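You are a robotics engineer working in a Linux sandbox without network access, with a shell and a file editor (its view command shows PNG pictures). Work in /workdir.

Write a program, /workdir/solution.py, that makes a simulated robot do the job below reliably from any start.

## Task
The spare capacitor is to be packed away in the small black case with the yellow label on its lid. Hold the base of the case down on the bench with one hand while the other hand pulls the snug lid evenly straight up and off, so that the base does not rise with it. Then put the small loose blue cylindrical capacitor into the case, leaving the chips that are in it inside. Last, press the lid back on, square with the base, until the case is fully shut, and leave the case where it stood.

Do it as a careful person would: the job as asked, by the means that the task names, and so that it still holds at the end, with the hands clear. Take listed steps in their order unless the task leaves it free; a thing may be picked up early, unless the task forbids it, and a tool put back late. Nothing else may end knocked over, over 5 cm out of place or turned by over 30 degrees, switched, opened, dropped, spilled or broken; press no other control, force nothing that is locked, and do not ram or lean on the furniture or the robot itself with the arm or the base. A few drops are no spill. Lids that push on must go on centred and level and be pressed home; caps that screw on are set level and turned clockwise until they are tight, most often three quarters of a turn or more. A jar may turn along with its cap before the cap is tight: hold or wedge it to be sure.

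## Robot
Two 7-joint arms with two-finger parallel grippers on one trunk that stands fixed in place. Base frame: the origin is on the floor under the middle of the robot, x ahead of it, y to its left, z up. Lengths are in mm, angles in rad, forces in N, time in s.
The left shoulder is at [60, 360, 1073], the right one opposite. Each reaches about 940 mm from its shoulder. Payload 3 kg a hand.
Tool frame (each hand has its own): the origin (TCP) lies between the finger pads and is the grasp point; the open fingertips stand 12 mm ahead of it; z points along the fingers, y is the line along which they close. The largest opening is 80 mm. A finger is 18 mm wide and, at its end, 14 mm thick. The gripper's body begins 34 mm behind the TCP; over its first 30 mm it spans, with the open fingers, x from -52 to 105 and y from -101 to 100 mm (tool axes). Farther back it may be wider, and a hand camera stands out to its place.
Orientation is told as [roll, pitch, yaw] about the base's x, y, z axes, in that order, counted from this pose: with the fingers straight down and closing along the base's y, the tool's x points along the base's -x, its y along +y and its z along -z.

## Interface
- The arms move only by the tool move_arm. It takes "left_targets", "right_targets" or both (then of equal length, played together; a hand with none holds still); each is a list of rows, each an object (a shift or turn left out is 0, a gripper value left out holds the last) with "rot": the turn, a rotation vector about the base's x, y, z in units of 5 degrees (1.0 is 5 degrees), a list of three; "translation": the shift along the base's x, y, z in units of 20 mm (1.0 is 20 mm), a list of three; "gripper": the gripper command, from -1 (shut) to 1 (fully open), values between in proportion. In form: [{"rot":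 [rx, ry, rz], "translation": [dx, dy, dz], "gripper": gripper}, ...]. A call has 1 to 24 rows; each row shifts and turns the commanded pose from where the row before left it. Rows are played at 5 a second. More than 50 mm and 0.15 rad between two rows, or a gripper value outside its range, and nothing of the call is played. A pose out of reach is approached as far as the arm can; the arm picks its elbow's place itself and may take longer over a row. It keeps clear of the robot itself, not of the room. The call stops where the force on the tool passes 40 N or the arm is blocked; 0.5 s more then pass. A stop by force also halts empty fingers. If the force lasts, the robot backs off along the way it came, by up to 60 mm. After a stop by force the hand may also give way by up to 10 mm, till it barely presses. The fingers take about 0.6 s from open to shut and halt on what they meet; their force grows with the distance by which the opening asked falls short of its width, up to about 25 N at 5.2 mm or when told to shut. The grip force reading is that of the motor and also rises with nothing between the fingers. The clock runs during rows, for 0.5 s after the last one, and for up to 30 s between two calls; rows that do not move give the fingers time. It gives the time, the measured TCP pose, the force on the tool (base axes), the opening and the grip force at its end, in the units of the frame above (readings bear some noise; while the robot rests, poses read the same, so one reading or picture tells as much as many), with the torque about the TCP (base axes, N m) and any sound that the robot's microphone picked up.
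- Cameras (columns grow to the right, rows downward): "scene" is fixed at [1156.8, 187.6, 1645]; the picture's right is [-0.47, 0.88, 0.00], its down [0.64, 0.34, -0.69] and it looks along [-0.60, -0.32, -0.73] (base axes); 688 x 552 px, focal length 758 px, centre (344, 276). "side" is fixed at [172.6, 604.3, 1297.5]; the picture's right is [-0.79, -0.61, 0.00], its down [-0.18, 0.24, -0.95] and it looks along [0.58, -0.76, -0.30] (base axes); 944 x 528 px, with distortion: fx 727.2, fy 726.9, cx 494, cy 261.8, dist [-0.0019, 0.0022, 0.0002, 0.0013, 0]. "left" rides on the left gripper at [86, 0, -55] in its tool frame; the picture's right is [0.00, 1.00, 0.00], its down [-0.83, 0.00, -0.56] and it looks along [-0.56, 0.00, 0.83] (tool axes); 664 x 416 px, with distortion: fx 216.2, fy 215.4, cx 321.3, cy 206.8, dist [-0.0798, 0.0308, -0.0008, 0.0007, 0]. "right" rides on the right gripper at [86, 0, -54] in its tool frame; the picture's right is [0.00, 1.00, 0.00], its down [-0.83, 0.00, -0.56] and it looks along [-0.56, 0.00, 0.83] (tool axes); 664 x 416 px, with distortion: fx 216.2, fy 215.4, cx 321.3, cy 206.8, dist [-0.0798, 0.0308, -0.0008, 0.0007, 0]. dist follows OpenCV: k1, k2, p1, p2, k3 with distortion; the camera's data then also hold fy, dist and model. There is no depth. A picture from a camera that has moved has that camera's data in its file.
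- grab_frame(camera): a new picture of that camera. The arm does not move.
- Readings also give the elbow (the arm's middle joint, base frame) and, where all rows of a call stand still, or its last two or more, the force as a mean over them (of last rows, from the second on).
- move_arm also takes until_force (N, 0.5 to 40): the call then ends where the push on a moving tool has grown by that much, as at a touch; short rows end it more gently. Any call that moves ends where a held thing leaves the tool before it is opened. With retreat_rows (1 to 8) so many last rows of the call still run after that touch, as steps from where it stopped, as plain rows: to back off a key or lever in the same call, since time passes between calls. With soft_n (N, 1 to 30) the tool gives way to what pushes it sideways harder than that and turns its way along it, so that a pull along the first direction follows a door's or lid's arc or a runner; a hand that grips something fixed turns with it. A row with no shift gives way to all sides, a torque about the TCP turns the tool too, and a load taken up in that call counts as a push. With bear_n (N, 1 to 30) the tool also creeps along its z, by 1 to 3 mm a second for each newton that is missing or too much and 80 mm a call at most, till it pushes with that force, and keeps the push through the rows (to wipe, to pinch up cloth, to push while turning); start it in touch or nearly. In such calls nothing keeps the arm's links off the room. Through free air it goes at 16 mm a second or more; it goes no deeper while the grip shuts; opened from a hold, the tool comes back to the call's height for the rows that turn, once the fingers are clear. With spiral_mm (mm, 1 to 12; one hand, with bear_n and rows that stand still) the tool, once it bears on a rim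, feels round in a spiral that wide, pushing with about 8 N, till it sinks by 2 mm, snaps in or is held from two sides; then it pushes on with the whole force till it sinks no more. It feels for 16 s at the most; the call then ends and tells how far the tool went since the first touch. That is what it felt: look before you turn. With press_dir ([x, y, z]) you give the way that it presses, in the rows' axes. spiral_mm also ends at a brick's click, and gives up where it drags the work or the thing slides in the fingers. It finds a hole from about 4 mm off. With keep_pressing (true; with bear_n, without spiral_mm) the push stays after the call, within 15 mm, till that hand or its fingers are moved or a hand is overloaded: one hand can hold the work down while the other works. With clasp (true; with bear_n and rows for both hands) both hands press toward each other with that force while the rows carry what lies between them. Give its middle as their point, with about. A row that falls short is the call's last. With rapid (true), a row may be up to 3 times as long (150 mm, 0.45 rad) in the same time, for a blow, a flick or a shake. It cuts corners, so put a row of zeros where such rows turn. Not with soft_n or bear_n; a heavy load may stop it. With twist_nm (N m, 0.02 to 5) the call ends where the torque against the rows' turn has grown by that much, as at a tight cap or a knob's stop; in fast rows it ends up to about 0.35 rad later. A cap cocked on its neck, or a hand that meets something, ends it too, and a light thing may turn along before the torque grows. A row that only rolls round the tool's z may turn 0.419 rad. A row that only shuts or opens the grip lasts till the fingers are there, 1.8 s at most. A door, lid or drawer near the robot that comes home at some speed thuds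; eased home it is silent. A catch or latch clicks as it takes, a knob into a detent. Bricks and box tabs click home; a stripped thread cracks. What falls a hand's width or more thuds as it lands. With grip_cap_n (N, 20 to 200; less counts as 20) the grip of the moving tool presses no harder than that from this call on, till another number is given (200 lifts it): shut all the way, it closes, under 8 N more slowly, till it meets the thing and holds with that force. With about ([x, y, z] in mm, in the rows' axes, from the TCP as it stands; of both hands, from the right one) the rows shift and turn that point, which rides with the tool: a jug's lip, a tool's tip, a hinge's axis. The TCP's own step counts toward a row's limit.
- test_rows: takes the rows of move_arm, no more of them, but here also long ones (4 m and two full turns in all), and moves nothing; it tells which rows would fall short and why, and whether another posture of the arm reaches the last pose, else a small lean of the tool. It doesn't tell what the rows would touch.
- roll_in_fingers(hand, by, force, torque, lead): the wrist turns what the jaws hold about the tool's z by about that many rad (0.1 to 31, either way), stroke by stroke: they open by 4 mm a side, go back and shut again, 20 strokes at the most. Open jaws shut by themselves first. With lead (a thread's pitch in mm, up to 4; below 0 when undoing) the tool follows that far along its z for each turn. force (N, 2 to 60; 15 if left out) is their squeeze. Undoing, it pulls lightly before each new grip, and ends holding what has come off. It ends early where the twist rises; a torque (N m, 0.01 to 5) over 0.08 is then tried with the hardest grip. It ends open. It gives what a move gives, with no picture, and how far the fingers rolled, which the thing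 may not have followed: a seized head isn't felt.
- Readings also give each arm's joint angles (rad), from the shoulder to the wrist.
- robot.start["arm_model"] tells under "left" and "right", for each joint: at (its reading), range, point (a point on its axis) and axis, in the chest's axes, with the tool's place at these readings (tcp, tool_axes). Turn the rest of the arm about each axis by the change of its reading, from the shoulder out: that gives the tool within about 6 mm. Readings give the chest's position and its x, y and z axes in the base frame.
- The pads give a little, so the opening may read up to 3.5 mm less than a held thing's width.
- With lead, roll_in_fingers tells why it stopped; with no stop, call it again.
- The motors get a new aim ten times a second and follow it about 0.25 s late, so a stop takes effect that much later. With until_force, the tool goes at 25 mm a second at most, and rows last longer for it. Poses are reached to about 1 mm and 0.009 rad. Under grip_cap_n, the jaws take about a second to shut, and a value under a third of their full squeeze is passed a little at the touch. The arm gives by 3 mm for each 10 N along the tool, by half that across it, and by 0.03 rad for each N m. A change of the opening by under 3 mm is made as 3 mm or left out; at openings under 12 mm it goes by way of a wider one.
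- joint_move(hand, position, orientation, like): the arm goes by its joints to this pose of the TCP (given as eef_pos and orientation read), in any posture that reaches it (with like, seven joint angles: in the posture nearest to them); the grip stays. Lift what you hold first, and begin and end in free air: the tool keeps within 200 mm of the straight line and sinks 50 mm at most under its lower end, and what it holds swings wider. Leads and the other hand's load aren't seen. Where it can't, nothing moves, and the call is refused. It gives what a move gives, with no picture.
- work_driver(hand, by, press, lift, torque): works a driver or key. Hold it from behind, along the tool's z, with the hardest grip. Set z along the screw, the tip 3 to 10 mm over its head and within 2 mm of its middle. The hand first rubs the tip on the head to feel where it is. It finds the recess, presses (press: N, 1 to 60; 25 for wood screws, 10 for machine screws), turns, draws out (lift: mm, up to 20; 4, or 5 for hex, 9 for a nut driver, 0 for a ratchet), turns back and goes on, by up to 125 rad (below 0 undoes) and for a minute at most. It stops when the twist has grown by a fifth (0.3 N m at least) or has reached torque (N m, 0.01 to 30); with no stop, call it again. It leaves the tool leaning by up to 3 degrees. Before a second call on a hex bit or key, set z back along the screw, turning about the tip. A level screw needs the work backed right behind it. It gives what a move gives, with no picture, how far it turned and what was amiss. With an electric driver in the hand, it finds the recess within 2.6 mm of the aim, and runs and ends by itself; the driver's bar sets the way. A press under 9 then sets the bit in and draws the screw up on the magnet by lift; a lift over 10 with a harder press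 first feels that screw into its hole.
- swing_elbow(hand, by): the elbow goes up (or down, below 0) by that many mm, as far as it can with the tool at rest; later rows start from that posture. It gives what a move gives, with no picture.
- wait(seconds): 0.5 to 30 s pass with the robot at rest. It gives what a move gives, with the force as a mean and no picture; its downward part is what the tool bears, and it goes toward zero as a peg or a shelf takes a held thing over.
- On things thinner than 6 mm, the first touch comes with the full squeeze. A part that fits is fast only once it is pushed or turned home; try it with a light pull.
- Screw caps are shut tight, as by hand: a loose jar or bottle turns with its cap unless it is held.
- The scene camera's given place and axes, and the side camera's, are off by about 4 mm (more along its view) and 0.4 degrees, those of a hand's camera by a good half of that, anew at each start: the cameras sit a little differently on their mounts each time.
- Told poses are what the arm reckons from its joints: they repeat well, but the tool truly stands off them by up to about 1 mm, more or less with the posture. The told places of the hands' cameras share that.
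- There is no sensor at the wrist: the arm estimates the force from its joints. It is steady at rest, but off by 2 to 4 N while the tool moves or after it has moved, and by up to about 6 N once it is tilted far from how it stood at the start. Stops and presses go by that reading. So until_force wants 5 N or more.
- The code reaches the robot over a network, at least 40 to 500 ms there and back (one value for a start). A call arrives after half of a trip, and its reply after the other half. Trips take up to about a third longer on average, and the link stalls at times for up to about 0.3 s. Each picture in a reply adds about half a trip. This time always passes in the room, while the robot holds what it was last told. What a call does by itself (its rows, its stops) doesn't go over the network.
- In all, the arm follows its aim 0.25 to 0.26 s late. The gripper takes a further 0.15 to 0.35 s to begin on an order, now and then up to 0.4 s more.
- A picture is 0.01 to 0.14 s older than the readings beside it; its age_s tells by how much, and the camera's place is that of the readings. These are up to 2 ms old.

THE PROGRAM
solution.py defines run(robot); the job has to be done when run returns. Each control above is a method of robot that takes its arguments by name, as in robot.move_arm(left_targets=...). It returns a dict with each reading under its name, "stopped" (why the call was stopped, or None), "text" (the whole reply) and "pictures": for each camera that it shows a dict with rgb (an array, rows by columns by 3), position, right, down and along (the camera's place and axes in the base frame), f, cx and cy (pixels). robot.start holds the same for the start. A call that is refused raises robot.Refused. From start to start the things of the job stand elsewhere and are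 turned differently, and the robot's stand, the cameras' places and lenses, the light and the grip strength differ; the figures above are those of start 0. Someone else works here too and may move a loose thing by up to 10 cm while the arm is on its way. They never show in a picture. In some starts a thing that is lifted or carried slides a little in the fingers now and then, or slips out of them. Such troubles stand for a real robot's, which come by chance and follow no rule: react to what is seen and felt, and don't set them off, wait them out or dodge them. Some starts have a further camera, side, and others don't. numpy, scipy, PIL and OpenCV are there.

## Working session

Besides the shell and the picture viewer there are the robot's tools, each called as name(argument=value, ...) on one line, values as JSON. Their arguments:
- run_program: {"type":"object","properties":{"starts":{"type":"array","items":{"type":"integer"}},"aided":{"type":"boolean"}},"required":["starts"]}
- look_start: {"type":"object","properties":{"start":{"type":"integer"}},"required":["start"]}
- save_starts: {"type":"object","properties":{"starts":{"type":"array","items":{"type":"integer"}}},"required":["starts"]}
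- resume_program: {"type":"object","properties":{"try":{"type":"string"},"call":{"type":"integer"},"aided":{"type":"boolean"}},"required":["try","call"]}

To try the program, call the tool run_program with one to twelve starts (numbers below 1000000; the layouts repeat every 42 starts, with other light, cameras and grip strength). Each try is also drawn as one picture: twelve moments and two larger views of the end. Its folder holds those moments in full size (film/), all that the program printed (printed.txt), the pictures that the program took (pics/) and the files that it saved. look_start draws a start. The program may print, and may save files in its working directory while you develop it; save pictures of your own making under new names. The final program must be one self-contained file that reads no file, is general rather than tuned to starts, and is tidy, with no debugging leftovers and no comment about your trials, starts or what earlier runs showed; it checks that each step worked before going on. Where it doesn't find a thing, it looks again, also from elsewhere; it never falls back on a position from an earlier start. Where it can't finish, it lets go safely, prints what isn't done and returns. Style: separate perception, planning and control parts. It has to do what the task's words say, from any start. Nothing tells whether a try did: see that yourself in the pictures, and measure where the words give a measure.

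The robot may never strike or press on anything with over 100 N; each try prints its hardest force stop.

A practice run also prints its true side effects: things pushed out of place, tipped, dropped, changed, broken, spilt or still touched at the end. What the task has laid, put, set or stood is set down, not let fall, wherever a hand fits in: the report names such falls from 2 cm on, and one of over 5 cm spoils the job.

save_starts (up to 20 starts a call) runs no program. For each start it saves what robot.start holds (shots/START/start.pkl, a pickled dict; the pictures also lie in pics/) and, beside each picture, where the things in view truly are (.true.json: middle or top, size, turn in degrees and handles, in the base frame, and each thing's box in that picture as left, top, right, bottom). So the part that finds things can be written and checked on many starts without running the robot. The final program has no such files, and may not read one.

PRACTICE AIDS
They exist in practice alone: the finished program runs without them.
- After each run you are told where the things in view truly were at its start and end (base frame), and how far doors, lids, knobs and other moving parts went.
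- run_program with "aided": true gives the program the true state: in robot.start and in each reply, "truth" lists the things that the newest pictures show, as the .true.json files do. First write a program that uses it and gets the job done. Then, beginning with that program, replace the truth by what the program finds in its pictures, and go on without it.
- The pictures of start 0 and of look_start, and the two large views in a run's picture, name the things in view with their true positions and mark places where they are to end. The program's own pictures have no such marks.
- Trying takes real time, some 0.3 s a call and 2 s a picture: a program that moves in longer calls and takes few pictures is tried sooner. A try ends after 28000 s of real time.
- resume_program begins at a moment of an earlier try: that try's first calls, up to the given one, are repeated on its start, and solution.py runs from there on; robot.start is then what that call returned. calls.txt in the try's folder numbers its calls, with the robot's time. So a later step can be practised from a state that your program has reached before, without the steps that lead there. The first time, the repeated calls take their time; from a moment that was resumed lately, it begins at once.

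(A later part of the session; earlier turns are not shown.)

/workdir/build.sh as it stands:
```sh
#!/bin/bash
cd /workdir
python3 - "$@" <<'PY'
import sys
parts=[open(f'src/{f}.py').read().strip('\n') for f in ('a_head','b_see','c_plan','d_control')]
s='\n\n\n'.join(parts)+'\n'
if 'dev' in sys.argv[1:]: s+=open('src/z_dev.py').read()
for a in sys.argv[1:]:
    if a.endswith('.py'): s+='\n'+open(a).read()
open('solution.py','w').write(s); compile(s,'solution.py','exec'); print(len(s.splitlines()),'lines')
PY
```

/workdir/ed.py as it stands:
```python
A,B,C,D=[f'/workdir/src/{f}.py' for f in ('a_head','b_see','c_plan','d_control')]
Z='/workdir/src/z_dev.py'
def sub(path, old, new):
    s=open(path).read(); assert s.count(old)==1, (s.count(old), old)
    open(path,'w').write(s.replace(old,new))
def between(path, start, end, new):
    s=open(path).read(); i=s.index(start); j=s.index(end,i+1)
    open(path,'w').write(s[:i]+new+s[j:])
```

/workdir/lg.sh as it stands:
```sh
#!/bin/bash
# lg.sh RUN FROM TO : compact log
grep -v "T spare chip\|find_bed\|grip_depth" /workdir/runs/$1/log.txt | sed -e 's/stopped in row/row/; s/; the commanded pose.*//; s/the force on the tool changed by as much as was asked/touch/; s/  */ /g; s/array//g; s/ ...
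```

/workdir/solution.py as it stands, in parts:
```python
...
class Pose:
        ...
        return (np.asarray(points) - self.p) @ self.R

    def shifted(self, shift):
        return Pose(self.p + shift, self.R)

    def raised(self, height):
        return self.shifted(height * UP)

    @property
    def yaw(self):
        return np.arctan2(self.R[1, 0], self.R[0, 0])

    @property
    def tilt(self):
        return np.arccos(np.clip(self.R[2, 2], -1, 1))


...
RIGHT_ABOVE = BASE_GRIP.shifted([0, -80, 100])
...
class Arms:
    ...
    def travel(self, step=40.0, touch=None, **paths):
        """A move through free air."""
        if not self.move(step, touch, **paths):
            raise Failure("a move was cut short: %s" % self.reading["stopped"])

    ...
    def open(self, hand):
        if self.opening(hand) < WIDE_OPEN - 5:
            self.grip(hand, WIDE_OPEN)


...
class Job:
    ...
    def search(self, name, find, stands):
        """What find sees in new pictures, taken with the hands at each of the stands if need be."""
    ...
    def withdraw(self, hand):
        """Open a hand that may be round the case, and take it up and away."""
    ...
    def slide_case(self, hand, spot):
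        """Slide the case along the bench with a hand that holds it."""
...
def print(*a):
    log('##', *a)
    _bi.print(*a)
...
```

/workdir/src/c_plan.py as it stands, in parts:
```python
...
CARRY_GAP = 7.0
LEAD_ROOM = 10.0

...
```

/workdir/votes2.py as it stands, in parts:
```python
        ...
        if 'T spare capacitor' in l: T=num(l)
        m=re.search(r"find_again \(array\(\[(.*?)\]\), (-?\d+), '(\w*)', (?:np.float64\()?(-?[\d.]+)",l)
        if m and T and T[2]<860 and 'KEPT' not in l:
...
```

run_program(starts=[111,112,113,114,115,116,117,118,119,120,121,122], aided=true)

```text
start 111: the program ran to its end; ended at 119 s after 102 calls; force stops 0; side effects: none; picture: runs/025_start111/film.png
truly, at the start (base frame, mm): black chip case middle [828.0, 99.0, 870.0], turned 0.0 degrees; spare capacitor middle [838.0, -303.0, 855.0], turned 95.0 degrees; chip case lid middle [829.0, 99.0, 896.0], turned 0.0 degrees
truly, at the end (base frame, mm): black chip case middle [829.0, 100.0, 870.0], turned 0.0 degrees; chip case lid middle [829.0, 100.0, 896.0], turned 0.0 degrees; new relay middle [1036.0, -153.0, 863.0], turned -96.0 degrees; iron cord middle [1076.0, 146.0, 856.0]; new relay middle [1056.0, -155.0, 863.0], turned -96.0 degrees; pliers middle [1013.0, 342.0, 858.0], turned -70.0 degrees; control board middle [1065.0, -131.0, 869.0], turned -96.0 degrees; lacquer brush middle [1098.0, 28.0, 854.0], turned 2.0 degrees; flux brush middle [1098.0, 48.0, 854.0], turned 2.0 degrees; old relay middle [1044.0, -253.0, 861.0], turned 15.0 degrees; cover flap middle [1122.0, -141.0, 880.0], turned to -0.0 degrees (shut 0.0, open 110.0); small solder reel middle [1145.0, -15.0, 866.0], turned -90.0 degrees; old relay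 middle [1066.0, -251.0, 861.0], turned -135.0 degrees; preheater power key middle [1020.0, 450.0, 876.0], slid to -0.0 (shut 0.0, open 2.0); soldering iron middle [1201.0, 235.0, 891.0], turned -90.0 degrees; silicone work mat middle [1118.0, -212.0, 857.0], turned -90.0 degrees
truly, parts that move: cover flap turns from 0 (shut) to 110 (open) degrees: -0 at the start, -0 to -0 on the way, -0 at the end; preheater power key slides from 0 (shut) to 2 (open) mm: -0 at the start, -0 to -0 on the way, -0 at the end; preheater dial turns from 0 (shut) to 240 (open) degrees: 0 at the start, 0 to 0 on the way, 0 at the end
The capacitor is in the case, and the case is shut where it stood.

start 112: the program ran to its end; ended at 110 s after 105 calls; force stops 0; side effects: none; picture: runs/025_start112/film.png
truly, at the start (base frame, mm): black chip case middle [779.0, 99.0, 870.0], turned 0.0 degrees; spare capacitor middle [678.0, -2.0, 855.0], turned -157.0 degrees; chip case lid middle [779.0, 99.0, 896.0], turned 0.0 degrees; new relay middle [986.0, -153.0, 863.0], turned -96.0 degrees; old relay middle [994.0, -254.0, 861.0], turned 15.0 degrees; new relay middle [1006.0, -155.0, 863.0], turned -96.0 degrees; old relay middle [1016.0, -252.0, 861.0], turned -135.0 degrees; control board middle [1015.0, -131.0, 869.0], turned -96.0 degrees
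truly, at the end (base frame, mm): black chip case middle [778.0, 98.0, 870.0], turned 0.0 degrees; chip case lid middle [778.0, 98.0, 896.0], turned 0.0 degrees; new relay middle [986.0, -153.0, 863.0], turned -96.0 degrees; new relay middle [1006.0, -155.0, 863.0], turned -96.0 degrees; iron cord middle [1026.0, 146.0, 856.0]; control board middle [1015.0, -131.0, 869.0], turned -96.0 degrees; pliers middle [963.0, 341.0, 858.0], turned -70.0 degrees; lacquer brush middle [1048.0, 28.0, 854.0], turned 2.0 degrees; flux brush middle [1048.0, 48.0, 854.0], turned 2.0 degrees; cover flap middle [1072.0, -142.0, 880.0], turned to -0.0 degrees (shut 0.0, open 110.0); old relay middle [994.0, -254.0, 861.0], turned 15.0 degrees; small solder reel middle [1095.0, -15.0, 866.0], turned -90.0 degrees; old relay middle [1016.0, -252.0, 861.0], turned -135.0 degrees; silicone work mat middle [1068.0, -212.0, 857.0], turned -90.0 degrees; preheater power key middle [971.0, 450.0, 876.0], slid to -0.0 (shut 0.0, open 2.0); tip tinner tin middle [1130.0, -82.0, 871.0], turned -70.0 degrees
truly, parts that move: cover flap turns from 0 (shut) to 110 (open) degrees: -0 at the start, -0 to -0 on the way, -0 at the end; preheater power key slides from 0 (shut) to 2 (open) mm: -0 at the start, -0 to -0 on the way, -0 at the end; preheater dial turns from 0 (shut) to 240 (open) degrees: 0 at the start, 0 to 0 on the way, 0 at the end
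Trying again: the capacitor is no longer where it was.
The capacitor is in the case, and the case is shut where it stood.

start 113: the program ran to its end; ended at 117 s after 101 calls; force stops 0; side effects: none; picture: runs/025_start113/film.png
truly, at the start (base frame, mm): black chip case middle [779.0, 99.0, 870.0], turned 0.0 degrees; spare capacitor middle [730.0, -18.0, 855.0], turned -41.0 degrees; chip case lid middle [779.0, 99.0, 896.0], turned 0.0 degrees
truly, at the end (base frame, mm): black chip case middle [779.0, 100.0, 870.0], turned 0.0 degrees; chip case lid middle [779.0, 100.0, 896.0], turned 0.0 degrees; new relay middle [986.0, -153.0, 863.0], turned -96.0 degrees; new relay middle [1006.0, -155.0, 863.0], turned -96.0 degrees; iron cord middle [1026.0, 146.0, 856.0]; control board middle [1015.0, -131.0, 869.0], turned -96.0 degrees; pliers middle [963.0, 341.0, 858.0], turned -70.0 degrees; lacquer brush middle [1048.0, 28.0, 854.0], turned 2.0 degrees; flux brush middle [1048.0, 48.0, 854.0], turned 2.0 degrees; cover flap middle [1072.0, -142.0, 880.0], turned to -0.0 degrees (shut 0.0, open 110.0); small solder reel middle [1095.0, -15.0, 866.0], turned -90.0 degrees; preheater power key middle [971.0, 450.0, 876.0], slid to -0.0 (shut 0.0, open 2.0); silicone work mat middle [1068.0, -212.0, 857.0], turned -90.0 degrees; tip tinner tin middle [1130.0, -82.0, 871.0], turned -70.0 degrees; soldering iron middle [1151.0, 235.0, 891.0], turned -90.0 degrees; module cover middle [1117.0, -148.0, 880.0], turned -97.0 degrees
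truly, parts that move: cover flap turns from 0 (shut) to 110 (open) degrees: -0 at the start, -0 to -0 on the way, -0 at the end; preheater dial turns from 0 (shut) to 240 (open) degrees: 0 at the start, 0 to 0 on the way, 0 at the end; preheater power key slides from 0 (shut) to 2 (open) mm: -0 at the start, -0 to -0 on the way, -0 at the end
The capacitor is in the case, and the case is shut where it stood.

start 114: the program ran to its end; ended at 119 s after 107 calls; force stops 0; side effects: none; picture: runs/025_start114/film.png
truly, at the start (base frame, mm): black chip case middle [779.0, 149.0, 870.0], turned 0.0 degrees; spare capacitor middle [740.0, -31.0, 855.0], turned 25.0 degrees; chip case lid middle [779.0, 149.0, 896.0], turned 0.0 degrees; new relay middle [986.0, -103.0, 863.0], turned -96.0 degrees; old relay middle [994.0, -204.0, 861.0], turned 15.0 degrees
truly, at the end (base frame, mm): black chip case middle [777.0, 149.0, 870.0], turned 0.0 degrees; chip case lid middle [777.0, 149.0, 896.0], turned 0.0 degrees; new relay middle [986.0, -103.0, 863.0], turned -96.0 degrees; new relay middle [1006.0, -105.0, 863.0], turned -96.0 degrees; iron cord middle [1026.0, 196.0, 856.0]; control board middle [1015.0, -81.0, 869.0], turned -96.0 degrees; pliers middle [963.0, 391.0, 858.0], turned -70.0 degrees; lacquer brush middle [1048.0, 78.0, 854.0], turned 2.0 degrees; flux brush middle [1048.0, 98.0, 854.0], turned 2.0 degrees; cover flap middle [1072.0, -92.0, 880.0], turned to -0.0 degrees (shut 0.0, open 110.0); small solder reel middle [1095.0, 35.0, 866.0], turned -90.0 degrees; preheater power key middle [971.0, 500.0, 876.0], slid to -0.0 (shut 0.0, open 2.0); silicone work mat middle [1068.0, -162.0, 857.0], turned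 -90.0 degrees; tip tinner tin middle [1130.0, -32.0, 871.0], turned -70.0 degrees; soldering iron middle [1151.0, 285.0, 891.0], turned -90.0 degrees; module cover middle [1117.0, -98.0, 880.0], turned -97.0 degrees
truly, parts that move: cover flap turns from 0 (shut) to 110 (open) degrees: -0 at the start, -0 to -0 on the way, -0 at the end; preheater dial turns from 0 (shut) to 240 (open) degrees: 0 at the start, 0 to 0 on the way, 0 at the end; preheater power key slides from 0 (shut) to 2 (open) mm: -0 at the start, -0 to -0 on the way, -0 at the end
The capacitor is in the case, and the case is shut where it stood.

start 115: the program ran to its end; ended at 139 s after 97 calls; force stops 0; side effects: none; picture: runs/025_start115/film.png
truly, at the start (base frame, mm): black chip case middle [779.0, 99.0, 870.0], turned 0.0 degrees; spare capacitor middle [696.0, 84.0, 855.0], turned -81.0 degrees; chip case lid middle [779.0, 99.0, 896.0], turned 0.0 degrees
truly, at the end (base frame, mm): black chip case middle [778.0, 98.0, 870.0], turned -1.0 degrees; chip case lid middle [778.0, 98.0, 896.0], turned 0.0 degrees; new relay middle [986.0, -153.0, 863.0], turned -96.0 degrees; new relay middle [1006.0, -155.0, 863.0], turned -96.0 degrees; iron cord middle [1026.0, 146.0, 856.0]; control board middle [1015.0, -131.0, 869.0], turned -96.0 degrees; pliers middle [963.0, 341.0, 858.0], turned -70.0 degrees; lacquer brush middle [1048.0, 28.0, 854.0], turned 2.0 degrees; flux brush middle [1048.0, 48.0, 854.0], turned 2.0 degrees; cover flap middle [1072.0, -142.0, 880.0], turned to -0.0 degrees (shut 0.0, open 110.0); small solder reel middle [1095.0, -15.0, 866.0], turned -90.0 degrees; preheater power key middle [971.0, 450.0, 876.0],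 slid to -0.0 (shut 0.0, open 2.0); silicone work mat middle [1068.0, -212.0, 857.0], turned -90.0 degrees; tip tinner tin middle [1130.0, -82.0, 871.0], turned -70.0 degrees; soldering iron middle [1151.0, 235.0, 891.0], turned -90.0 degrees; module cover middle [1117.0, -148.0, 880.0], turned -97.0 degrees
truly, parts that move: cover flap turns from 0 (shut) to 110 (open) degrees: -0 at the start, -0 to -0 on the way, -0 at the end; preheater dial turns from 0 (shut) to 240 (open) degrees: 0 at the start, 0 to 0 on the way, 0 at the end; preheater power key slides from 0 (shut) to 2 (open) mm: -0 at the start, -0 to -0 on the way, -0 at the end
The capacitor is in the case, and the case is shut where it stood.

start 116: the program ran to its end; ended at 139 s after 104 calls; force stops 0; side effects: none; picture: runs/025_start116/film.png
truly, at the start (base frame, mm): black chip case middle [779.0, 99.0, 870.0], turned 0.0 degrees; spare capacitor middle [664.0, -154.0, 855.0], turned -120.0 degrees; chip case lid middle [779.0, 99.0, 896.0], turned 0.0 degrees
truly, at the end (base frame, mm): black chip case middle [778.0, 99.0, 870.0], turned 0.0 degrees; chip case lid middle [778.0, 99.0, 896.0], turned 0.0 degrees; new relay middle [986.0, -153.0, 863.0], turned -96.0 degrees; new relay middle [1006.0, -155.0, 863.0], turned -96.0 degrees; iron cord middle [1026.0, 146.0, 856.0]; control board middle [1015.0, -131.0, 869.0], turned -96.0 degrees; pliers middle [963.0, 341.0, 858.0], turned -70.0 degrees; lacquer brush middle [1048.0, 28.0, 854.0], turned 2.0 degrees; flux brush middle [1048.0, 48.0, 854.0], turned 2.0 degrees; cover flap middle [1072.0, -142.0, 880.0], turned to -0.0 degrees (shut 0.0, open 110.0); small solder reel middle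 [1095.0, -15.0, 866.0], turned -90.0 degrees; preheater power key middle [971.0, 450.0, 876.0], slid to -0.0 (shut 0.0, open 2.0); silicone work mat middle [1068.0, -212.0, 857.0], turned -90.0 degrees; tip tinner tin middle [1130.0, -82.0, 871.0], turned -70.0 degrees; soldering iron middle [1151.0, 235.0, 891.0], turned -90.0 degrees; module cover middle [1117.0, -148.0, 880.0], turned -97.0 degrees
truly, parts that move: cover flap turns from 0 (shut) to 110 (open) degrees: -0 at the start, -0 to -0 on the way, -0 at the end; preheater dial turns from 0 (shut) to 240 (open) degrees: 0 at the start, 0 to 0 on the way, 0 at the end; preheater power key slides from 0 (shut) to 2 (open) mm: -0 at the start, -0 to -0 on the way, -0 at the end
The capacitor is in the case, and the case is shut where it stood.

start 117: the program ran to its end; ended at 167 s after 146 calls; force stops 0; side effects: none; picture: runs/025_start117/film.png
truly, at the start (base frame, mm): black chip case middle [729.0, 99.0, 870.0], turned 0.0 degrees; spare capacitor middle [637.0, -40.0, 855.0], turned 4.0 degrees; chip case lid middle [729.0, 99.0, 896.0], turned 0.0 degrees; new relay middle [936.0, -153.0, 863.0], turned -96.0 degrees; old relay middle [944.0, -254.0, 861.0], turned 15.0 degrees
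truly, at the end (base frame, mm): black chip case middle [728.0, 99.0, 870.0], turned 0.0 degrees; chip case lid middle [728.0, 99.0, 896.0], turned 0.0 degrees; new relay middle [936.0, -153.0, 863.0], turned -96.0 degrees; new relay middle [956.0, -155.0, 863.0], turned -96.0 degrees; iron cord middle [976.0, 146.0, 856.0]; control board middle [965.0, -131.0, 869.0], turned -96.0 degrees; pliers middle [913.0, 341.0, 858.0], turned -70.0 degrees; lacquer brush middle [998.0, 28.0, 854.0], turned 2.0 degrees; flux brush middle [998.0, 48.0, 854.0], turned 2.0 degrees; cover flap middle [1022.0, -142.0, 880.0], turned to -0.0 degrees (shut 0.0, open 110.0); old relay middle [944.0, -254.0, 861.0], turned 15.0 degrees; small solder reel middle [1045.0, -15.0, 866.0], turned -90.0 degrees; old relay middle [966.0, -252.0, 861.0], turned -135.0 degrees; preheater power key middle [921.0, 450.0, 876.0], slid to -0.0 (shut 0.0, open 2.0); silicone work mat middle [1018.0, -212.0, 857.0], turned -90.0 degrees; tip tinner tin middle [1080.0, -82.0, 871.0], turned -70.0 degrees
truly, parts that move: cover flap turns from 0 (shut) to 110 (open) degrees: -0 at the start, -0 to -0 on the way, -0 at the end; preheater power key slides from 0 (shut) to 2 (open) mm: -0 at the start, -0 to -0 on the way, -0 at the end; preheater dial turns from 0 (shut) to 240 (open) degrees: 0 at the start, 0 to 0 on the way, 0 at the end
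Trying again: a move was cut short: stopped in row 13 (right hand): the held thing left the tool; the commanded pose is now the measured one.
The capacitor is in the case, and the case is shut where it stood.

start 118: the program ran to its end; ended at 141 s after 121 calls; force stops 0; side effects: none; picture: runs/025_start118/film.png
truly, at the start (base frame, mm): black chip case middle [779.0, 149.0, 870.0], turned 0.0 degrees; spare capacitor middle [753.0, -232.0, 855.0], turned -94.0 degrees; chip case lid middle [779.0, 149.0, 896.0], turned 0.0 degrees
truly, at the end (base frame, mm): black chip case middle [778.0, 148.0, 870.0], turned 0.0 degrees; chip case lid middle [778.0, 148.0, 896.0], turned 0.0 degrees; new relay middle [986.0, -103.0, 863.0], turned -96.0 degrees; new relay middle [1006.0, -105.0, 863.0], turned -96.0 degrees; iron cord middle [1026.0, 196.0, 856.0]; control board middle [1015.0, -81.0, 869.0], turned -96.0 degrees; pliers middle [963.0, 391.0, 858.0], turned -70.0 degrees; lacquer brush middle [1048.0, 78.0, 854.0], turned 2.0 degrees; flux brush middle [1048.0, 98.0, 854.0], turned 2.0 degrees; cover flap middle [1072.0, -92.0, 880.0], turned to -0.0 degrees (shut 0.0, open 110.0); small solder reel middle [1095.0, 35.0, 866.0], turned -90.0 degrees; silicone work mat middle [1068.0, -162.0, 857.0], turned -90.0 degrees; preheater power key middle [971.0, 500.0, 876.0], slid to -0.0 (shut 0.0, open 2.0); tip tinner tin middle [1130.0, -32.0, 871.0], turned -70.0 degrees; soldering iron middle [1151.0, 285.0, 891.0], turned -90.0 degrees; module cover middle [1117.0, -98.0, 880.0], turned -97.0 degrees
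truly, parts that move: cover flap turns from 0 (shut) to 110 (open) degrees: -0 at the start, -0 to -0 on the way, -0 at the end; preheater dial turns from 0 (shut) to 240 (open) degrees: 0 at the start, 0 to 0 on the way, 0 at the end; preheater power key slides from 0 (shut) to 2 (open) mm: -0 at the start, -0 to -0 on the way, -0 at the end
Trying again: the capacitor is no longer where it was.
The capacitor is in the case, and the case is shut where it stood.

start 119: the program ran to its end; ended at 140 s after 102 calls; force stops 0; side effects: none; picture: runs/025_start119/film.png
truly, at the start (base frame, mm): black chip case middle [829.0, 49.0, 870.0], turned 0.0 degrees; spare capacitor middle [787.0, -225.0, 855.0], turned 172.0 degrees; chip case lid middle [829.0, 49.0, 896.0], turned 0.0 degrees
truly, at the end (base frame, mm): black chip case middle [828.0, 47.0, 870.0], turned 0.0 degrees; chip case lid middle [828.0, 47.0, 896.0], turned 0.0 degrees; new relay middle [1036.0, -203.0, 863.0], turned -96.0 degrees; new relay middle [1056.0, -205.0, 863.0], turned -96.0 degrees; iron cord middle [1076.0, 96.0, 856.0]; control board middle [1065.0, -181.0, 869.0], turned -96.0 degrees; pliers middle [1013.0, 291.0, 858.0], turned -70.0 degrees; lacquer brush middle [1098.0, -22.0, 854.0], turned 2.0 degrees; flux brush middle [1098.0, -2.0, 854.0], turned 2.0 degrees; cover flap middle [1122.0, -192.0, 880.0], turned to -0.0 degrees (shut 0.0, open 110.0); old relay middle [1044.0, -304.0, 861.0], turned 15.0 degrees; small solder reel middle [1145.0, -65.0, 866.0], turned -90.0 degrees; old relay middle [1066.0, -302.0, 861.0], turned -135.0 degrees; silicone work mat middle [1118.0, -262.0, 857.0], turned -90.0 degrees; tip tinner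 tin middle [1180.0, -132.0, 871.0], turned -70.0 degrees; preheater power key middle [1021.0, 400.0, 876.0], slid to -0.0 (shut 0.0, open 2.0)
truly, parts that move: cover flap turns from 0 (shut) to 110 (open) degrees: -0 at the start, -0 to -0 on the way, -0 at the end; preheater dial turns from 0 (shut) to 240 (open) degrees: 0 at the start, 0 to 0 on the way, 0 at the end; preheater power key slides from 0 (shut) to 2 (open) mm: -0 at the start, -0 to -0 on the way, -0 at the end
The capacitor is in the case, and the case is shut where it stood.

start 120: the program ran to its end; ended at 123 s after 107 calls; force stops 0; side effects: none; picture: runs/025_start120/film.png
truly, at the start (base frame, mm): black chip case middle [829.0, 99.0, 870.0], turned 0.0 degrees; spare capacitor middle [763.0, 13.0, 855.0], turned -61.0 degrees; chip case lid middle [829.0, 99.0, 896.0], turned 0.0 degrees
truly, at the end (base frame, mm): black chip case middle [828.0, 100.0, 870.0], turned 0.0 degrees; chip case lid middle [828.0, 100.0, 896.0], turned 0.0 degrees; new relay middle [1036.0, -153.0, 863.0], turned -96.0 degrees; iron cord middle [1076.0, 146.0, 856.0]; new relay middle [1056.0, -155.0, 863.0], turned -96.0 degrees; pliers middle [1013.0, 341.0, 858.0], turned -70.0 degrees; control board middle [1065.0, -131.0, 869.0], turned -96.0 degrees; lacquer brush middle [1098.0, 28.0, 854.0], turned 2.0 degrees; flux brush middle [1098.0, 48.0, 854.0], turned 2.0 degrees; old relay middle [1044.0, -254.0, 861.0], turned 15.0 degrees; cover flap middle [1122.0, -142.0, 880.0], turned to -0.0 degrees (shut 0.0, open 110.0); small solder reel middle [1145.0, -15.0, 866.0], turned -90.0 degrees; old relay middle [1066.0, -252.0, 861.0], turned -135.0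 degrees; preheater power key middle [1021.0, 450.0, 876.0], slid to -0.0 (shut 0.0, open 2.0); soldering iron middle [1201.0, 235.0, 891.0], turned -90.0 degrees; silicone work mat middle [1118.0, -212.0, 857.0], turned -90.0 degrees
truly, parts that move: cover flap turns from 0 (shut) to 110 (open) degrees: -0 at the start, -0 to -0 on the way, -0 at the end; preheater power key slides from 0 (shut) to 2 (open) mm: -0 at the start, -0 to -0 on the way, -0 at the end
Trying again: the capacitor is no longer where it was.
The capacitor is in the case, and the case is shut where it stood.

start 121: the program ran to its end; ended at 106 s after 99 calls; force stops 0; side effects: none; picture: runs/025_start121/film.png
truly, at the start (base frame, mm): black chip case middle [778.0, 99.0, 870.0], turned 0.0 degrees; spare capacitor middle [805.0, -341.0, 855.0], turned 36.0 degrees; chip case lid middle [779.0, 99.0, 896.0], turned 0.0 degrees
truly, at the end (base frame, mm): black chip case middle [778.0, 98.0, 870.0], turned 0.0 degrees; chip case lid middle [778.0, 98.0, 896.0], turned 0.0 degrees; new relay middle [986.0, -153.0, 863.0], turned -96.0 degrees; new relay middle [1006.0, -155.0, 863.0], turned -96.0 degrees; iron cord middle [1026.0, 146.0, 856.0]; control board middle [1015.0, -131.0, 869.0], turned -96.0 degrees; pliers middle [963.0, 342.0, 858.0], turned -70.0 degrees; lacquer brush middle [1048.0, 28.0, 854.0], turned 2.0 degrees; flux brush middle [1048.0, 48.0, 854.0], turned 2.0 degrees; cover flap middle [1072.0, -141.0, 880.0], turned to -0.0 degrees (shut 0.0, open 110.0); old relay middle [994.0, -253.0, 861.0], turned 15.0 degrees; small solder reel middle [1095.0, -15.0, 866.0], turned -90.0 degrees; old relay middle [1016.0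, -251.0, 861.0], turned -135.0 degrees; silicone work mat middle [1068.0, -212.0, 857.0], turned -90.0 degrees; preheater power key middle [970.0, 450.0, 876.0], slid to -0.0 (shut 0.0, open 2.0); tip tinner tin middle [1130.0, -82.0, 871.0], turned -70.0 degrees
truly, parts that move: cover flap turns from 0 (shut) to 110 (open) degrees: -0 at the start, -0 to -0 on the way, -0 at the end; preheater power key slides from 0 (shut) to 2 (open) mm: -0 at the start, -0 to -0 on the way, -0 at the end; preheater dial turns from 0 (shut) to 240 (open) degrees: 0 at the start, 0 to 0 on the way, 0 at the end
The capacitor is in the case, and the case is shut where it stood.

start 122: the program ran to its end; ended at 135 s after 104 calls; force stops 0; side effects: none; picture: runs/025_start122/film.png
truly, at the start (base frame, mm): black chip case middle [829.0, 99.0, 870.0], turned 0.0 degrees; spare capacitor middle [715.0, 101.0, 855.0], turned 142.0 degrees; chip case lid middle [829.0, 99.0, 896.0], turned 0.0 degrees
truly, at the end (base frame, mm): black chip case middle [828.0, 99.0, 870.0], turned 0.0 degrees; chip case lid middle [828.0, 99.0, 896.0], turned 0.0 degrees; new relay middle [1036.0, -153.0, 863.0], turned -96.0 degrees; iron cord middle [1076.0, 146.0, 856.0]; pliers middle [1013.0, 341.0, 858.0], turned -70.0 degrees; new relay middle [1056.0, -155.0, 863.0], turned -96.0 degrees; control board middle [1065.0, -131.0, 869.0], turned -96.0 degrees; lacquer brush middle [1098.0, 28.0, 854.0], turned 2.0 degrees; flux brush middle [1098.0, 48.0, 854.0], turned 2.0 degrees; cover flap middle [1122.0, -142.0, 880.0], turned to -0.0 degrees (shut 0.0, open 110.0); small solder reel middle [1145.0, -15.0, 866.0], turned -90.0 degrees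; soldering iron middle [1201.0, 235.0, 891.0], turned -90.0 degrees; silicone work mat middle [1118.0, -212.0, 857.0], turned -90.0 degrees; tip tinner tin middle [1180.0, -82.0, 871.0], turned -70.0 degrees; module cover middle [1167.0, -148.0, 880.0], turned -97.0 degrees; glass dish middle [1170.0, 345.0, 857.0], turned -90.0 degrees
truly, parts that move: cover flap turns from 0 (shut) to 110 (open) degrees: -0 at the start, -0 to -0 on the way, -0 at the end; preheater dial turns from 0 (shut) to 240 (open) degrees: 0 at the start, 0 to 0 on the way, 0 at the end; preheater power key slides from 0 (shut) to 2 (open) mm: -0 at the start, -0 to -0 on the way, -0 at the end
The capacitor is in the case, and the case is shut where it stood.
```

```bash
cd /workdir; python3 chk.py 025; cp -r src src_v5; ./lg.sh 025_start111 12 36 140
```

```text
025s111 tip [24  1] back [-6 -1] z883 | maxz 870.0 lid 897.0 | pop,snap F 10.7 | pinch 864.2 |
025s112 tip [14  4] back [-16   0] z883 | maxz 870.0 lid 897.0 | pop,snap F 11.4 | pinch 866.0 |
025s113 tip [19  3] back [-11   1] z883 | maxz 870.0 lid 897.0 | pop,snap F 17.1 | pinch 864.8 |
025s114 tip [-16  -5] back [14 -1] z883 | maxz 870.0 lid 896.0 | pop,snap F 15.4 | pinch 864.8 |
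025s115 tip [-14  -4] back [16 -2] z883 | maxz 870.0 lid 897.0 | pop,snap F 13.1 | pinch 864.3 |
025s116 tip [-18  -3] back [12  1] z883 | maxz 870.0 lid 896.0 | pop,snap F 12.2 | pinch 865.8 |
025s117 tip [16  2] back [-14   2] z883 | maxz 870.0 lid 897.0 | pop,snap F 13.6 | pinch 863.3 863.3 863.6 863.6 | #57travel<lay_capacitor:slip
025s118 tip [17  3] back [-13  -1] z883 | maxz 870.0 lid 897.0 | pop,snap F 11.1 | pinch 865.0 |
025s119 tip [-17  -3] back [13  1] z883 | maxz 870.0 lid 897.0 | pop,snap F 10.6 | pinch 866.8 |
025s120 tip [-13   0] back [17  0] z883 | maxz 870.0 lid 896.0 | pop,snap F 11.0 | pinch 867.5 |
025s121 tip [13  4] back [-17   0] z883 | maxz 870.0 lid 897.0 | pop,snap F 12.3 | pinch 863.7 |
025s122 tip [23 -1] back [-7 -1] z883 | maxz 870.0 lid 896.0 | pop,snap F 14.8 | pinch 866.9 |
 #14 t15 lift<grip_case | L [828.7, 99.1, 925.6] Fz0.1 o23.8 g0.1
 #15 t17 grip<open | L [828.7, 99.0, 925.7] Fz0.1 o80.0 g0.0
 ~ confirm [828.98 97.54 850.53] -> [828.88 97.51 850.34] rot [ 0. -0. -0.15] [1. 0.96]
 #18 t20 settle<grip_case | L [829.1, 99.6, 906.1] Fz-1.1 o80.0 g0.0
 #19 t21 grip<grip_lid | L [828.7, 99.3, 905.7] Fz-1.5 o57.0 g43.5
 #20 t24 settle<slide_case | L [813.2, 99.8, 905.5] Fz-1.8 o57.0 g44.1
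 T black chip case [812. 99. 870. 0. 0.]
 T chip case lid [812. 99. 896. 0. 0.]
 #21 t25 travel<hold_base | R [812.9, 17.1, 886.7] Fz-0.7 o80.0 g0.0
 #22 t28 settle<hold_base | R [813.2, 51.4, 875.6] Fz-0.7 o80.0 g0.1
 #23 t29 settle<hold_base | R [813.7, 52.5, 876.8] Fz-0.1 o80.0 g0.0
 #24 t31 grip<hold_base | R [813.4, 52.7, 876.5] Fz0.0 o56.5 g43.9
 #25 t32 lift<press | R [813.5, 52.8, 876.5] Fz3.1 o56.5 g43.7
 #26 t33 lift<press | R [813.7, 52.9, 876.4] Fz7.7 o56.5 g44.2
 #27 t34 lift<press | R [813.7, 53.0, 876.6] Fz9.9 o56.5 g43.8
 #28 t36 lift<press | R [813.6, 52.9, 876.5] Fz14.7 o56.5 g43.9
 #29 t37 lift<pull_lid | L [814.0, 99.8, 905.9] Fz-2.8 o57.0 g43.7
 #30 t38 lift<press | R [813.8, 53.1, 876.6] Fz17.7 o56.5 g43.7 TEXT: heard: pop
 #31 t39 lift<pull_lid | L [812.4, 99.0, 910.3] Fz-2.4 o57.0 g43.6
 T black chip case [814. 100. 870. 0. 0.]
 T chip case lid [812. 99. 901. 0. 0.]
 #32 t41 pull_lid<take_lid_off | L [813.9, 100.0, 919.9] Fz-1.6 o57.0 g44.1
 T chip case lid [813. 100. 910. 0. 0.]
 #33 t42 lift<relieve | R [813.7, 52.1, 876.5] Fz-1.0 o56.5 g44.4
 #34 t43 grip<open | R [813.7, 52.1, 876.5] Fz-1.1 o80.0 g0.1
```

View /workdir/runs/025_start120/film.png

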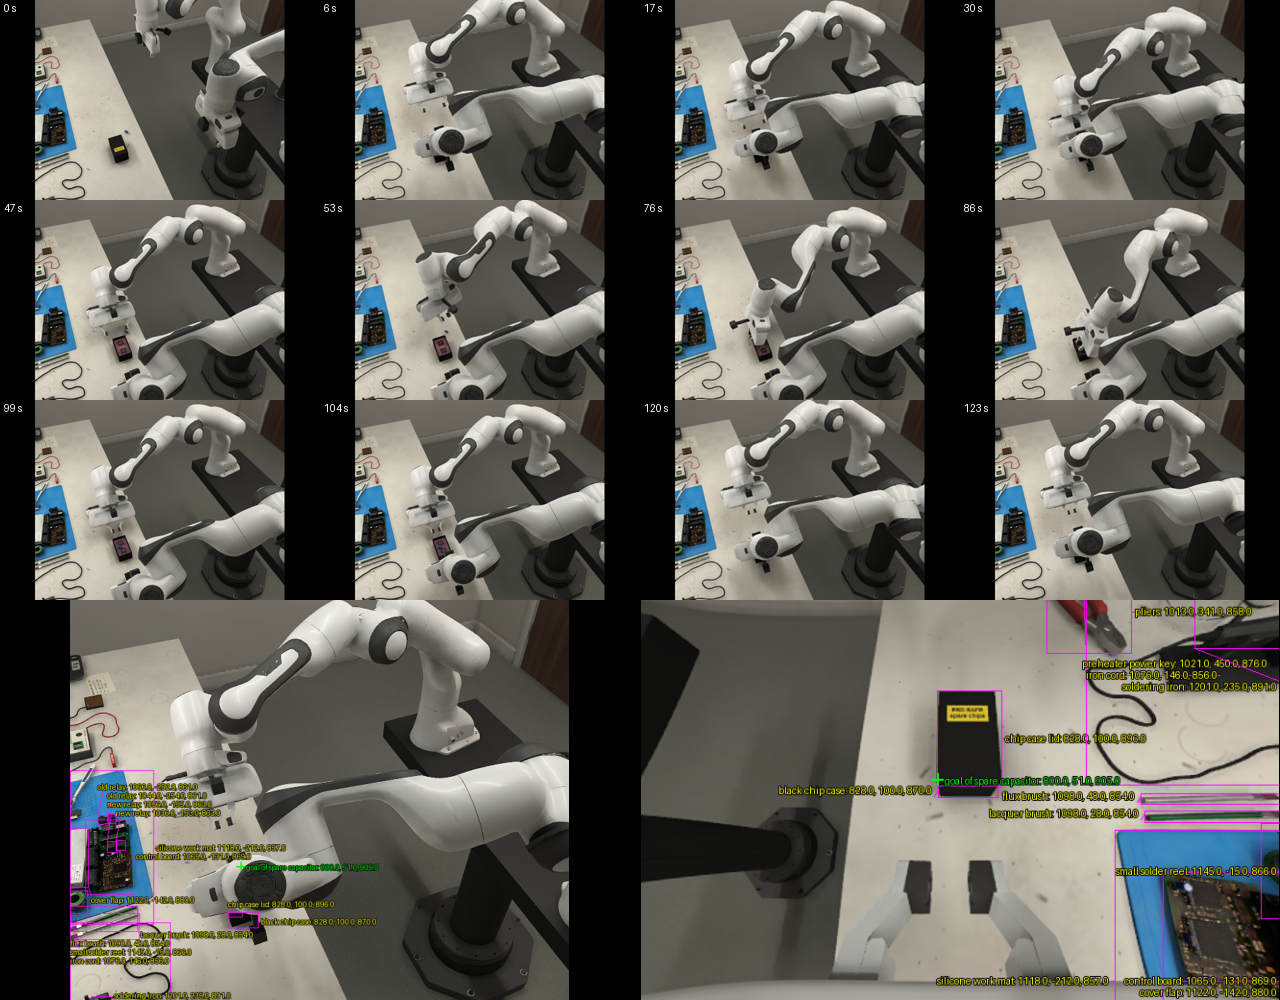

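```bash
cd /workdir; for r in 111 122 113; do echo == $r; grep -v "spare chip" runs/025_start$r/log.txt | grep -A16 "grip<pinch" | grep "lay_cap\|spare cap\|find_base\|set_back\|creep\|pinch" | sed 's/F\[[^]]*\]//; s/  */ /g; s/np.float64//g' | cut -c1-90; done
```

```text
== 111
 #55 t70 grip<pinch | R [838.7, -293.3, 864.2] o8.9 g27.0
 T spare capacitor [ 838. -304. 855. 87. 8.]
 ~ set_back ((10.0), (10.0))
 #56 t75 travel<lay_capacitor | R [800.3, 98.4, 914.6] o8.8 g27.7
 T spare capacitor [ 813. 100. 908. -174. 16.]
 #57 t76 travel<lay_capacitor | R [800.3, 98.4, 914.5] o8.8 g27.6
 ~ find_creep 1.5
 ~ find_base [813.49 98.11 850.39] rot [ 0. -0. -0.02] [1. 0.7 0.65 0.64]
 ~ set_back ((11.5), (11.5))
 #62 t78 travel<lay_capacitor | R [799.2, 98.0, 914.9] o8.8 g27.8
 #63 t80 settle<lay_capacitor | R [799.1, 98.4, 899.0] o8.8 g27.4
 T spare capacitor [ 811. 100. 893. -174. 16.]
 #64 t81 grip<lay_capacitor | R [799.1, 98.4, 899.0] o16.8 g0.1
 T spare capacitor [ 823. 100. 883. -177. 11.]
 #65 t83 travel<lay_capacitor | R [799.5, 97.9, 929.6] o16.8 g0.0
== 122
 #57 t81 grip<pinch | R [710.8, 107.1, 866.9] o8.7 g20.6
 T spare capacitor [716. 101. 857. 134. 15.]
 ~ set_back ((10.0), (10.0))
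 #58 t85 travel<lay_capacitor | R [799.1, 98.8, 914.9] o8.7 g21.2
 T spare capacitor [ 810. 100. 908. -180. 26.]
 ~ find_creep 1.5
 ~ find_base [812.07 98.86 850.51] rot [-0. -0. -0.25] [1. 0.94 0.9 0.54]
 ~ set_back ((11.5), (11.5))
 #63 t87 travel<lay_capacitor | R [797.8, 99.2, 914.4] o8.7 g20.5
 T spare capacitor [ 808. 100. 907. -180. 26.]
 #64 t89 settle<lay_capacitor | R [797.6, 98.8, 899.5] o8.7 g21.4
 T spare capacitor [ 808. 100. 892. -180. 25.]
 #65 t91 grip<lay_capacitor | R [797.6, 98.9, 899.5] o16.8 g0.2
 T spare capacitor [819. 99. 883. 180. 11.]
 #66 t92 travel<lay_capacitor | R [796.8, 99.4, 929.1] o16.8 g0.1
== 113
 #54 t64 grip<pinch | R [736.4, -24.9, 864.8] o8.7 g23.9
 T spare capacitor [730. -18. 855. -48. 1.]
 ~ set_back ((10.0), (10.0))
 #55 t70 travel<lay_capacitor | R [753.6, 54.9, 916.9] o8.7 g23.6
 T spare capacitor [757. 49. 905. 102. 22.]
 #56 t73 travel<lay_capacitor | R [764.1, 102.1, 916.4] o8.7 g24.2
 T spare capacitor [ 775. 103. 908. -174. 5.]
 ~ find_creep 1.0
 ~ find_base [777.94 100.01 849.98] rot [-0. 0. 0.06] [1. 0.92 0.89 0.63]
 ~ set_back ((11.0), (11.0))
 #61 t75 travel<lay_capacitor | R [764.1, 100.2, 917.3] o8.7 g24.0
 T spare capacitor [ 775. 101. 909. -174. 5.]
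 #62 t78 settle<lay_capacitor | R [764.7, 100.2, 897.2] o8.7 g23.9
 T spare capacitor [ 776. 101. 889. -174. 4.]
 #63 t79 settle<lay_capacitor | R [764.6, 100.2, 898.7] o8.7 g23.6
 #64 t80 grip<lay_capacitor | R [764.6, 100.3, 898.7] o16.8 g0.0
 T spare capacitor [ 783. 101. 883. -177. 11.]
```

```bash
cd /workdir; sed -i 's/^LEAD_ROOM = 10.0/LEAD_ROOM = 12.0/' src/c_plan.py; ./build.sh; awk 'length > 120 {print FILENAME": "FNR": "length}' solution.py; python3 - <<'E'
import ast,re,collections
s=open('/workdir/solution.py').read(); t=ast.parse(s)
names=set()
for n in ast.walk(t):
    if isinstance(n,(ast.FunctionDef,ast.ClassDef)): names.add(n.name)
for n in t.body:
    if isinstance(n,ast.Assign):
        for x in n.targets:
            for y in ast.walk(x):
                if isinstance(y,ast.Name): names.add(y.id)
print('unused', [n for n in names if len(re.findall(r'\b'+n+r'\b',s))<2 and not n.startswith('__')])
for f in ast.walk(t):
    if isinstance(f,ast.FunctionDef):
        st={x.id for x in ast.walk(f) if isinstance(x,ast.Name) and isinstance(x.ctx,ast.Store)}|{a.arg for a in f.args.args}
        ld={x.id for x in ast.walk(f) if isinstance(x,ast.Name) and isinstance(x.ctx,ast.Load)}
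        if st-ld-{'_','self'}: print(f.name, st-ld-{'_','self'})
attrs=collections.Counter(re.findall(r'\.(\w+)',s)); print([a for a in set(re.findall(r'self\.(\w+) =',s)) if attrs[a]<2])
print([l for l in s.splitlines() if re.search(r'(?<![.\w])open\(|truth|debug|trial|start \d|\brun \d|pickle|import ',l)])
E
sed -n '/def ease_off/,/def grip/p; /def press_lid/,/def let_go/p' solution.py
```

```text
1631 lines
unused ['tilt', 'run']
[]
['from collections import namedtuple', 'import cv2', 'import numpy as np', 'from scipy.spatial.transform import Rotation', '    def open(self, hand):']
    def ease_off(self, hand, idle):
        """Raise a hand that has touched down till it bears no more than the idle force, or comes free."""
        low = self.pose(hand).p[2]
        for _ in range(3):
            if self.pose(hand).p[2] < low + 0.3 and (self.reading["stopped"] or self.support(hand) > idle + 2):
                self.lift(hand, 1.0)

    def grip(self, hand, opening):
    def press_lid(self):
        """Set the lid square on the base and press till it snaps."""
        arms = self.arms
        offset = PRESS_OFFSETS[self.presses % len(PRESS_OFFSETS)]
        self.presses += 1
        shut = self.base @ Pose(offset) @ self.lid_in_hand.inverse()
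        arms.sounds = ""
        arms.settle("left", shut.raised(4))
        idle = arms.support("left")
        for _ in range(9):
            if "snap" in arms.sounds or arms.support("left") - idle > HARDEST_PRESS or not arms.press("left", 3.0):
                break
        arms.relieve("left", keep=4.0)
        if "snap" not in arms.sounds:
            arms.open("left")
            if "snap" not in arms.sounds:
                raise Failure("the lid did not snap shut")
            self.grip_lid(self.base)

    def put_case_back(self):
        """Slide the case by its lid to where it stood, and take the hands away."""
        self.arms.travel(right=[self.base @ RIGHT_ABOVE])
        self.slide_case("left", self.home)
        self.withdraw("left")

    def shut_case(self):
        """Put the lid on; after a press that failed, first see whether the capacitor is in its way."""
        if self.presses:
            persist(self.pack_capacitor, 8)
        self.bring_lid()
        self.press_lid()
        self.put_case_back()
        if "pop" in self.arms.sounds.rpartition("snap")[2]:
            raise Failure("the lid has sprung up again")

    def leave_case(self):
        """Look the shut case over, and put it back if it is not where it stood."""
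        views = self.arms.look()
        case = fit_outline(views, CASE_SHAPE, self.base, BASE_SPREAD)
        if apart(case, self.home) > 8 or agreement(views, CASE_SHAPE, case)[0] < 0.6:
            self.grip_case()
            self.put_case_back()
            raise Failure("the shut case was not seen where it stood")

    def let_go(self, hand):
```

```bash
cd /workdir; cat > /tmp/e.py <<'E'
import sys; sys.path.insert(0,'/workdir')
from ed import *
sub(A,'''
    @property
    def tilt(self):
        return np.arccos(np.clip(self.R[2, 2], -1, 1))
''','')
sub(D,'''        self.arms.travel(right=[self.base @ RIGHT_ABOVE])
        self.slide_case("left", self.home)
        self.withdraw("left")
''','''        try:
            self.arms.travel(right=[self.base @ RIGHT_ABOVE])
            self.slide_case("left", self.home)
        finally:
            self.withdraw("left")
''')
E
python3 /tmp/e.py; ./build.sh; tail -5 solution.py; md5sum solution.py; rm -rf src_v5; cp -r src src_v5
```

```text
1629 lines
            for hand in HANDS:
                job.let_go(hand)
            print("Not done: %s (%s)." % ("; ".join(name for name, _, _ in steps[index:]), failure))
            return
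    print("The capacitor is in the case, and the case is shut where it stood.")
78b42f94cdb6abb3f25d4ebed818dcf3  solution.py
```

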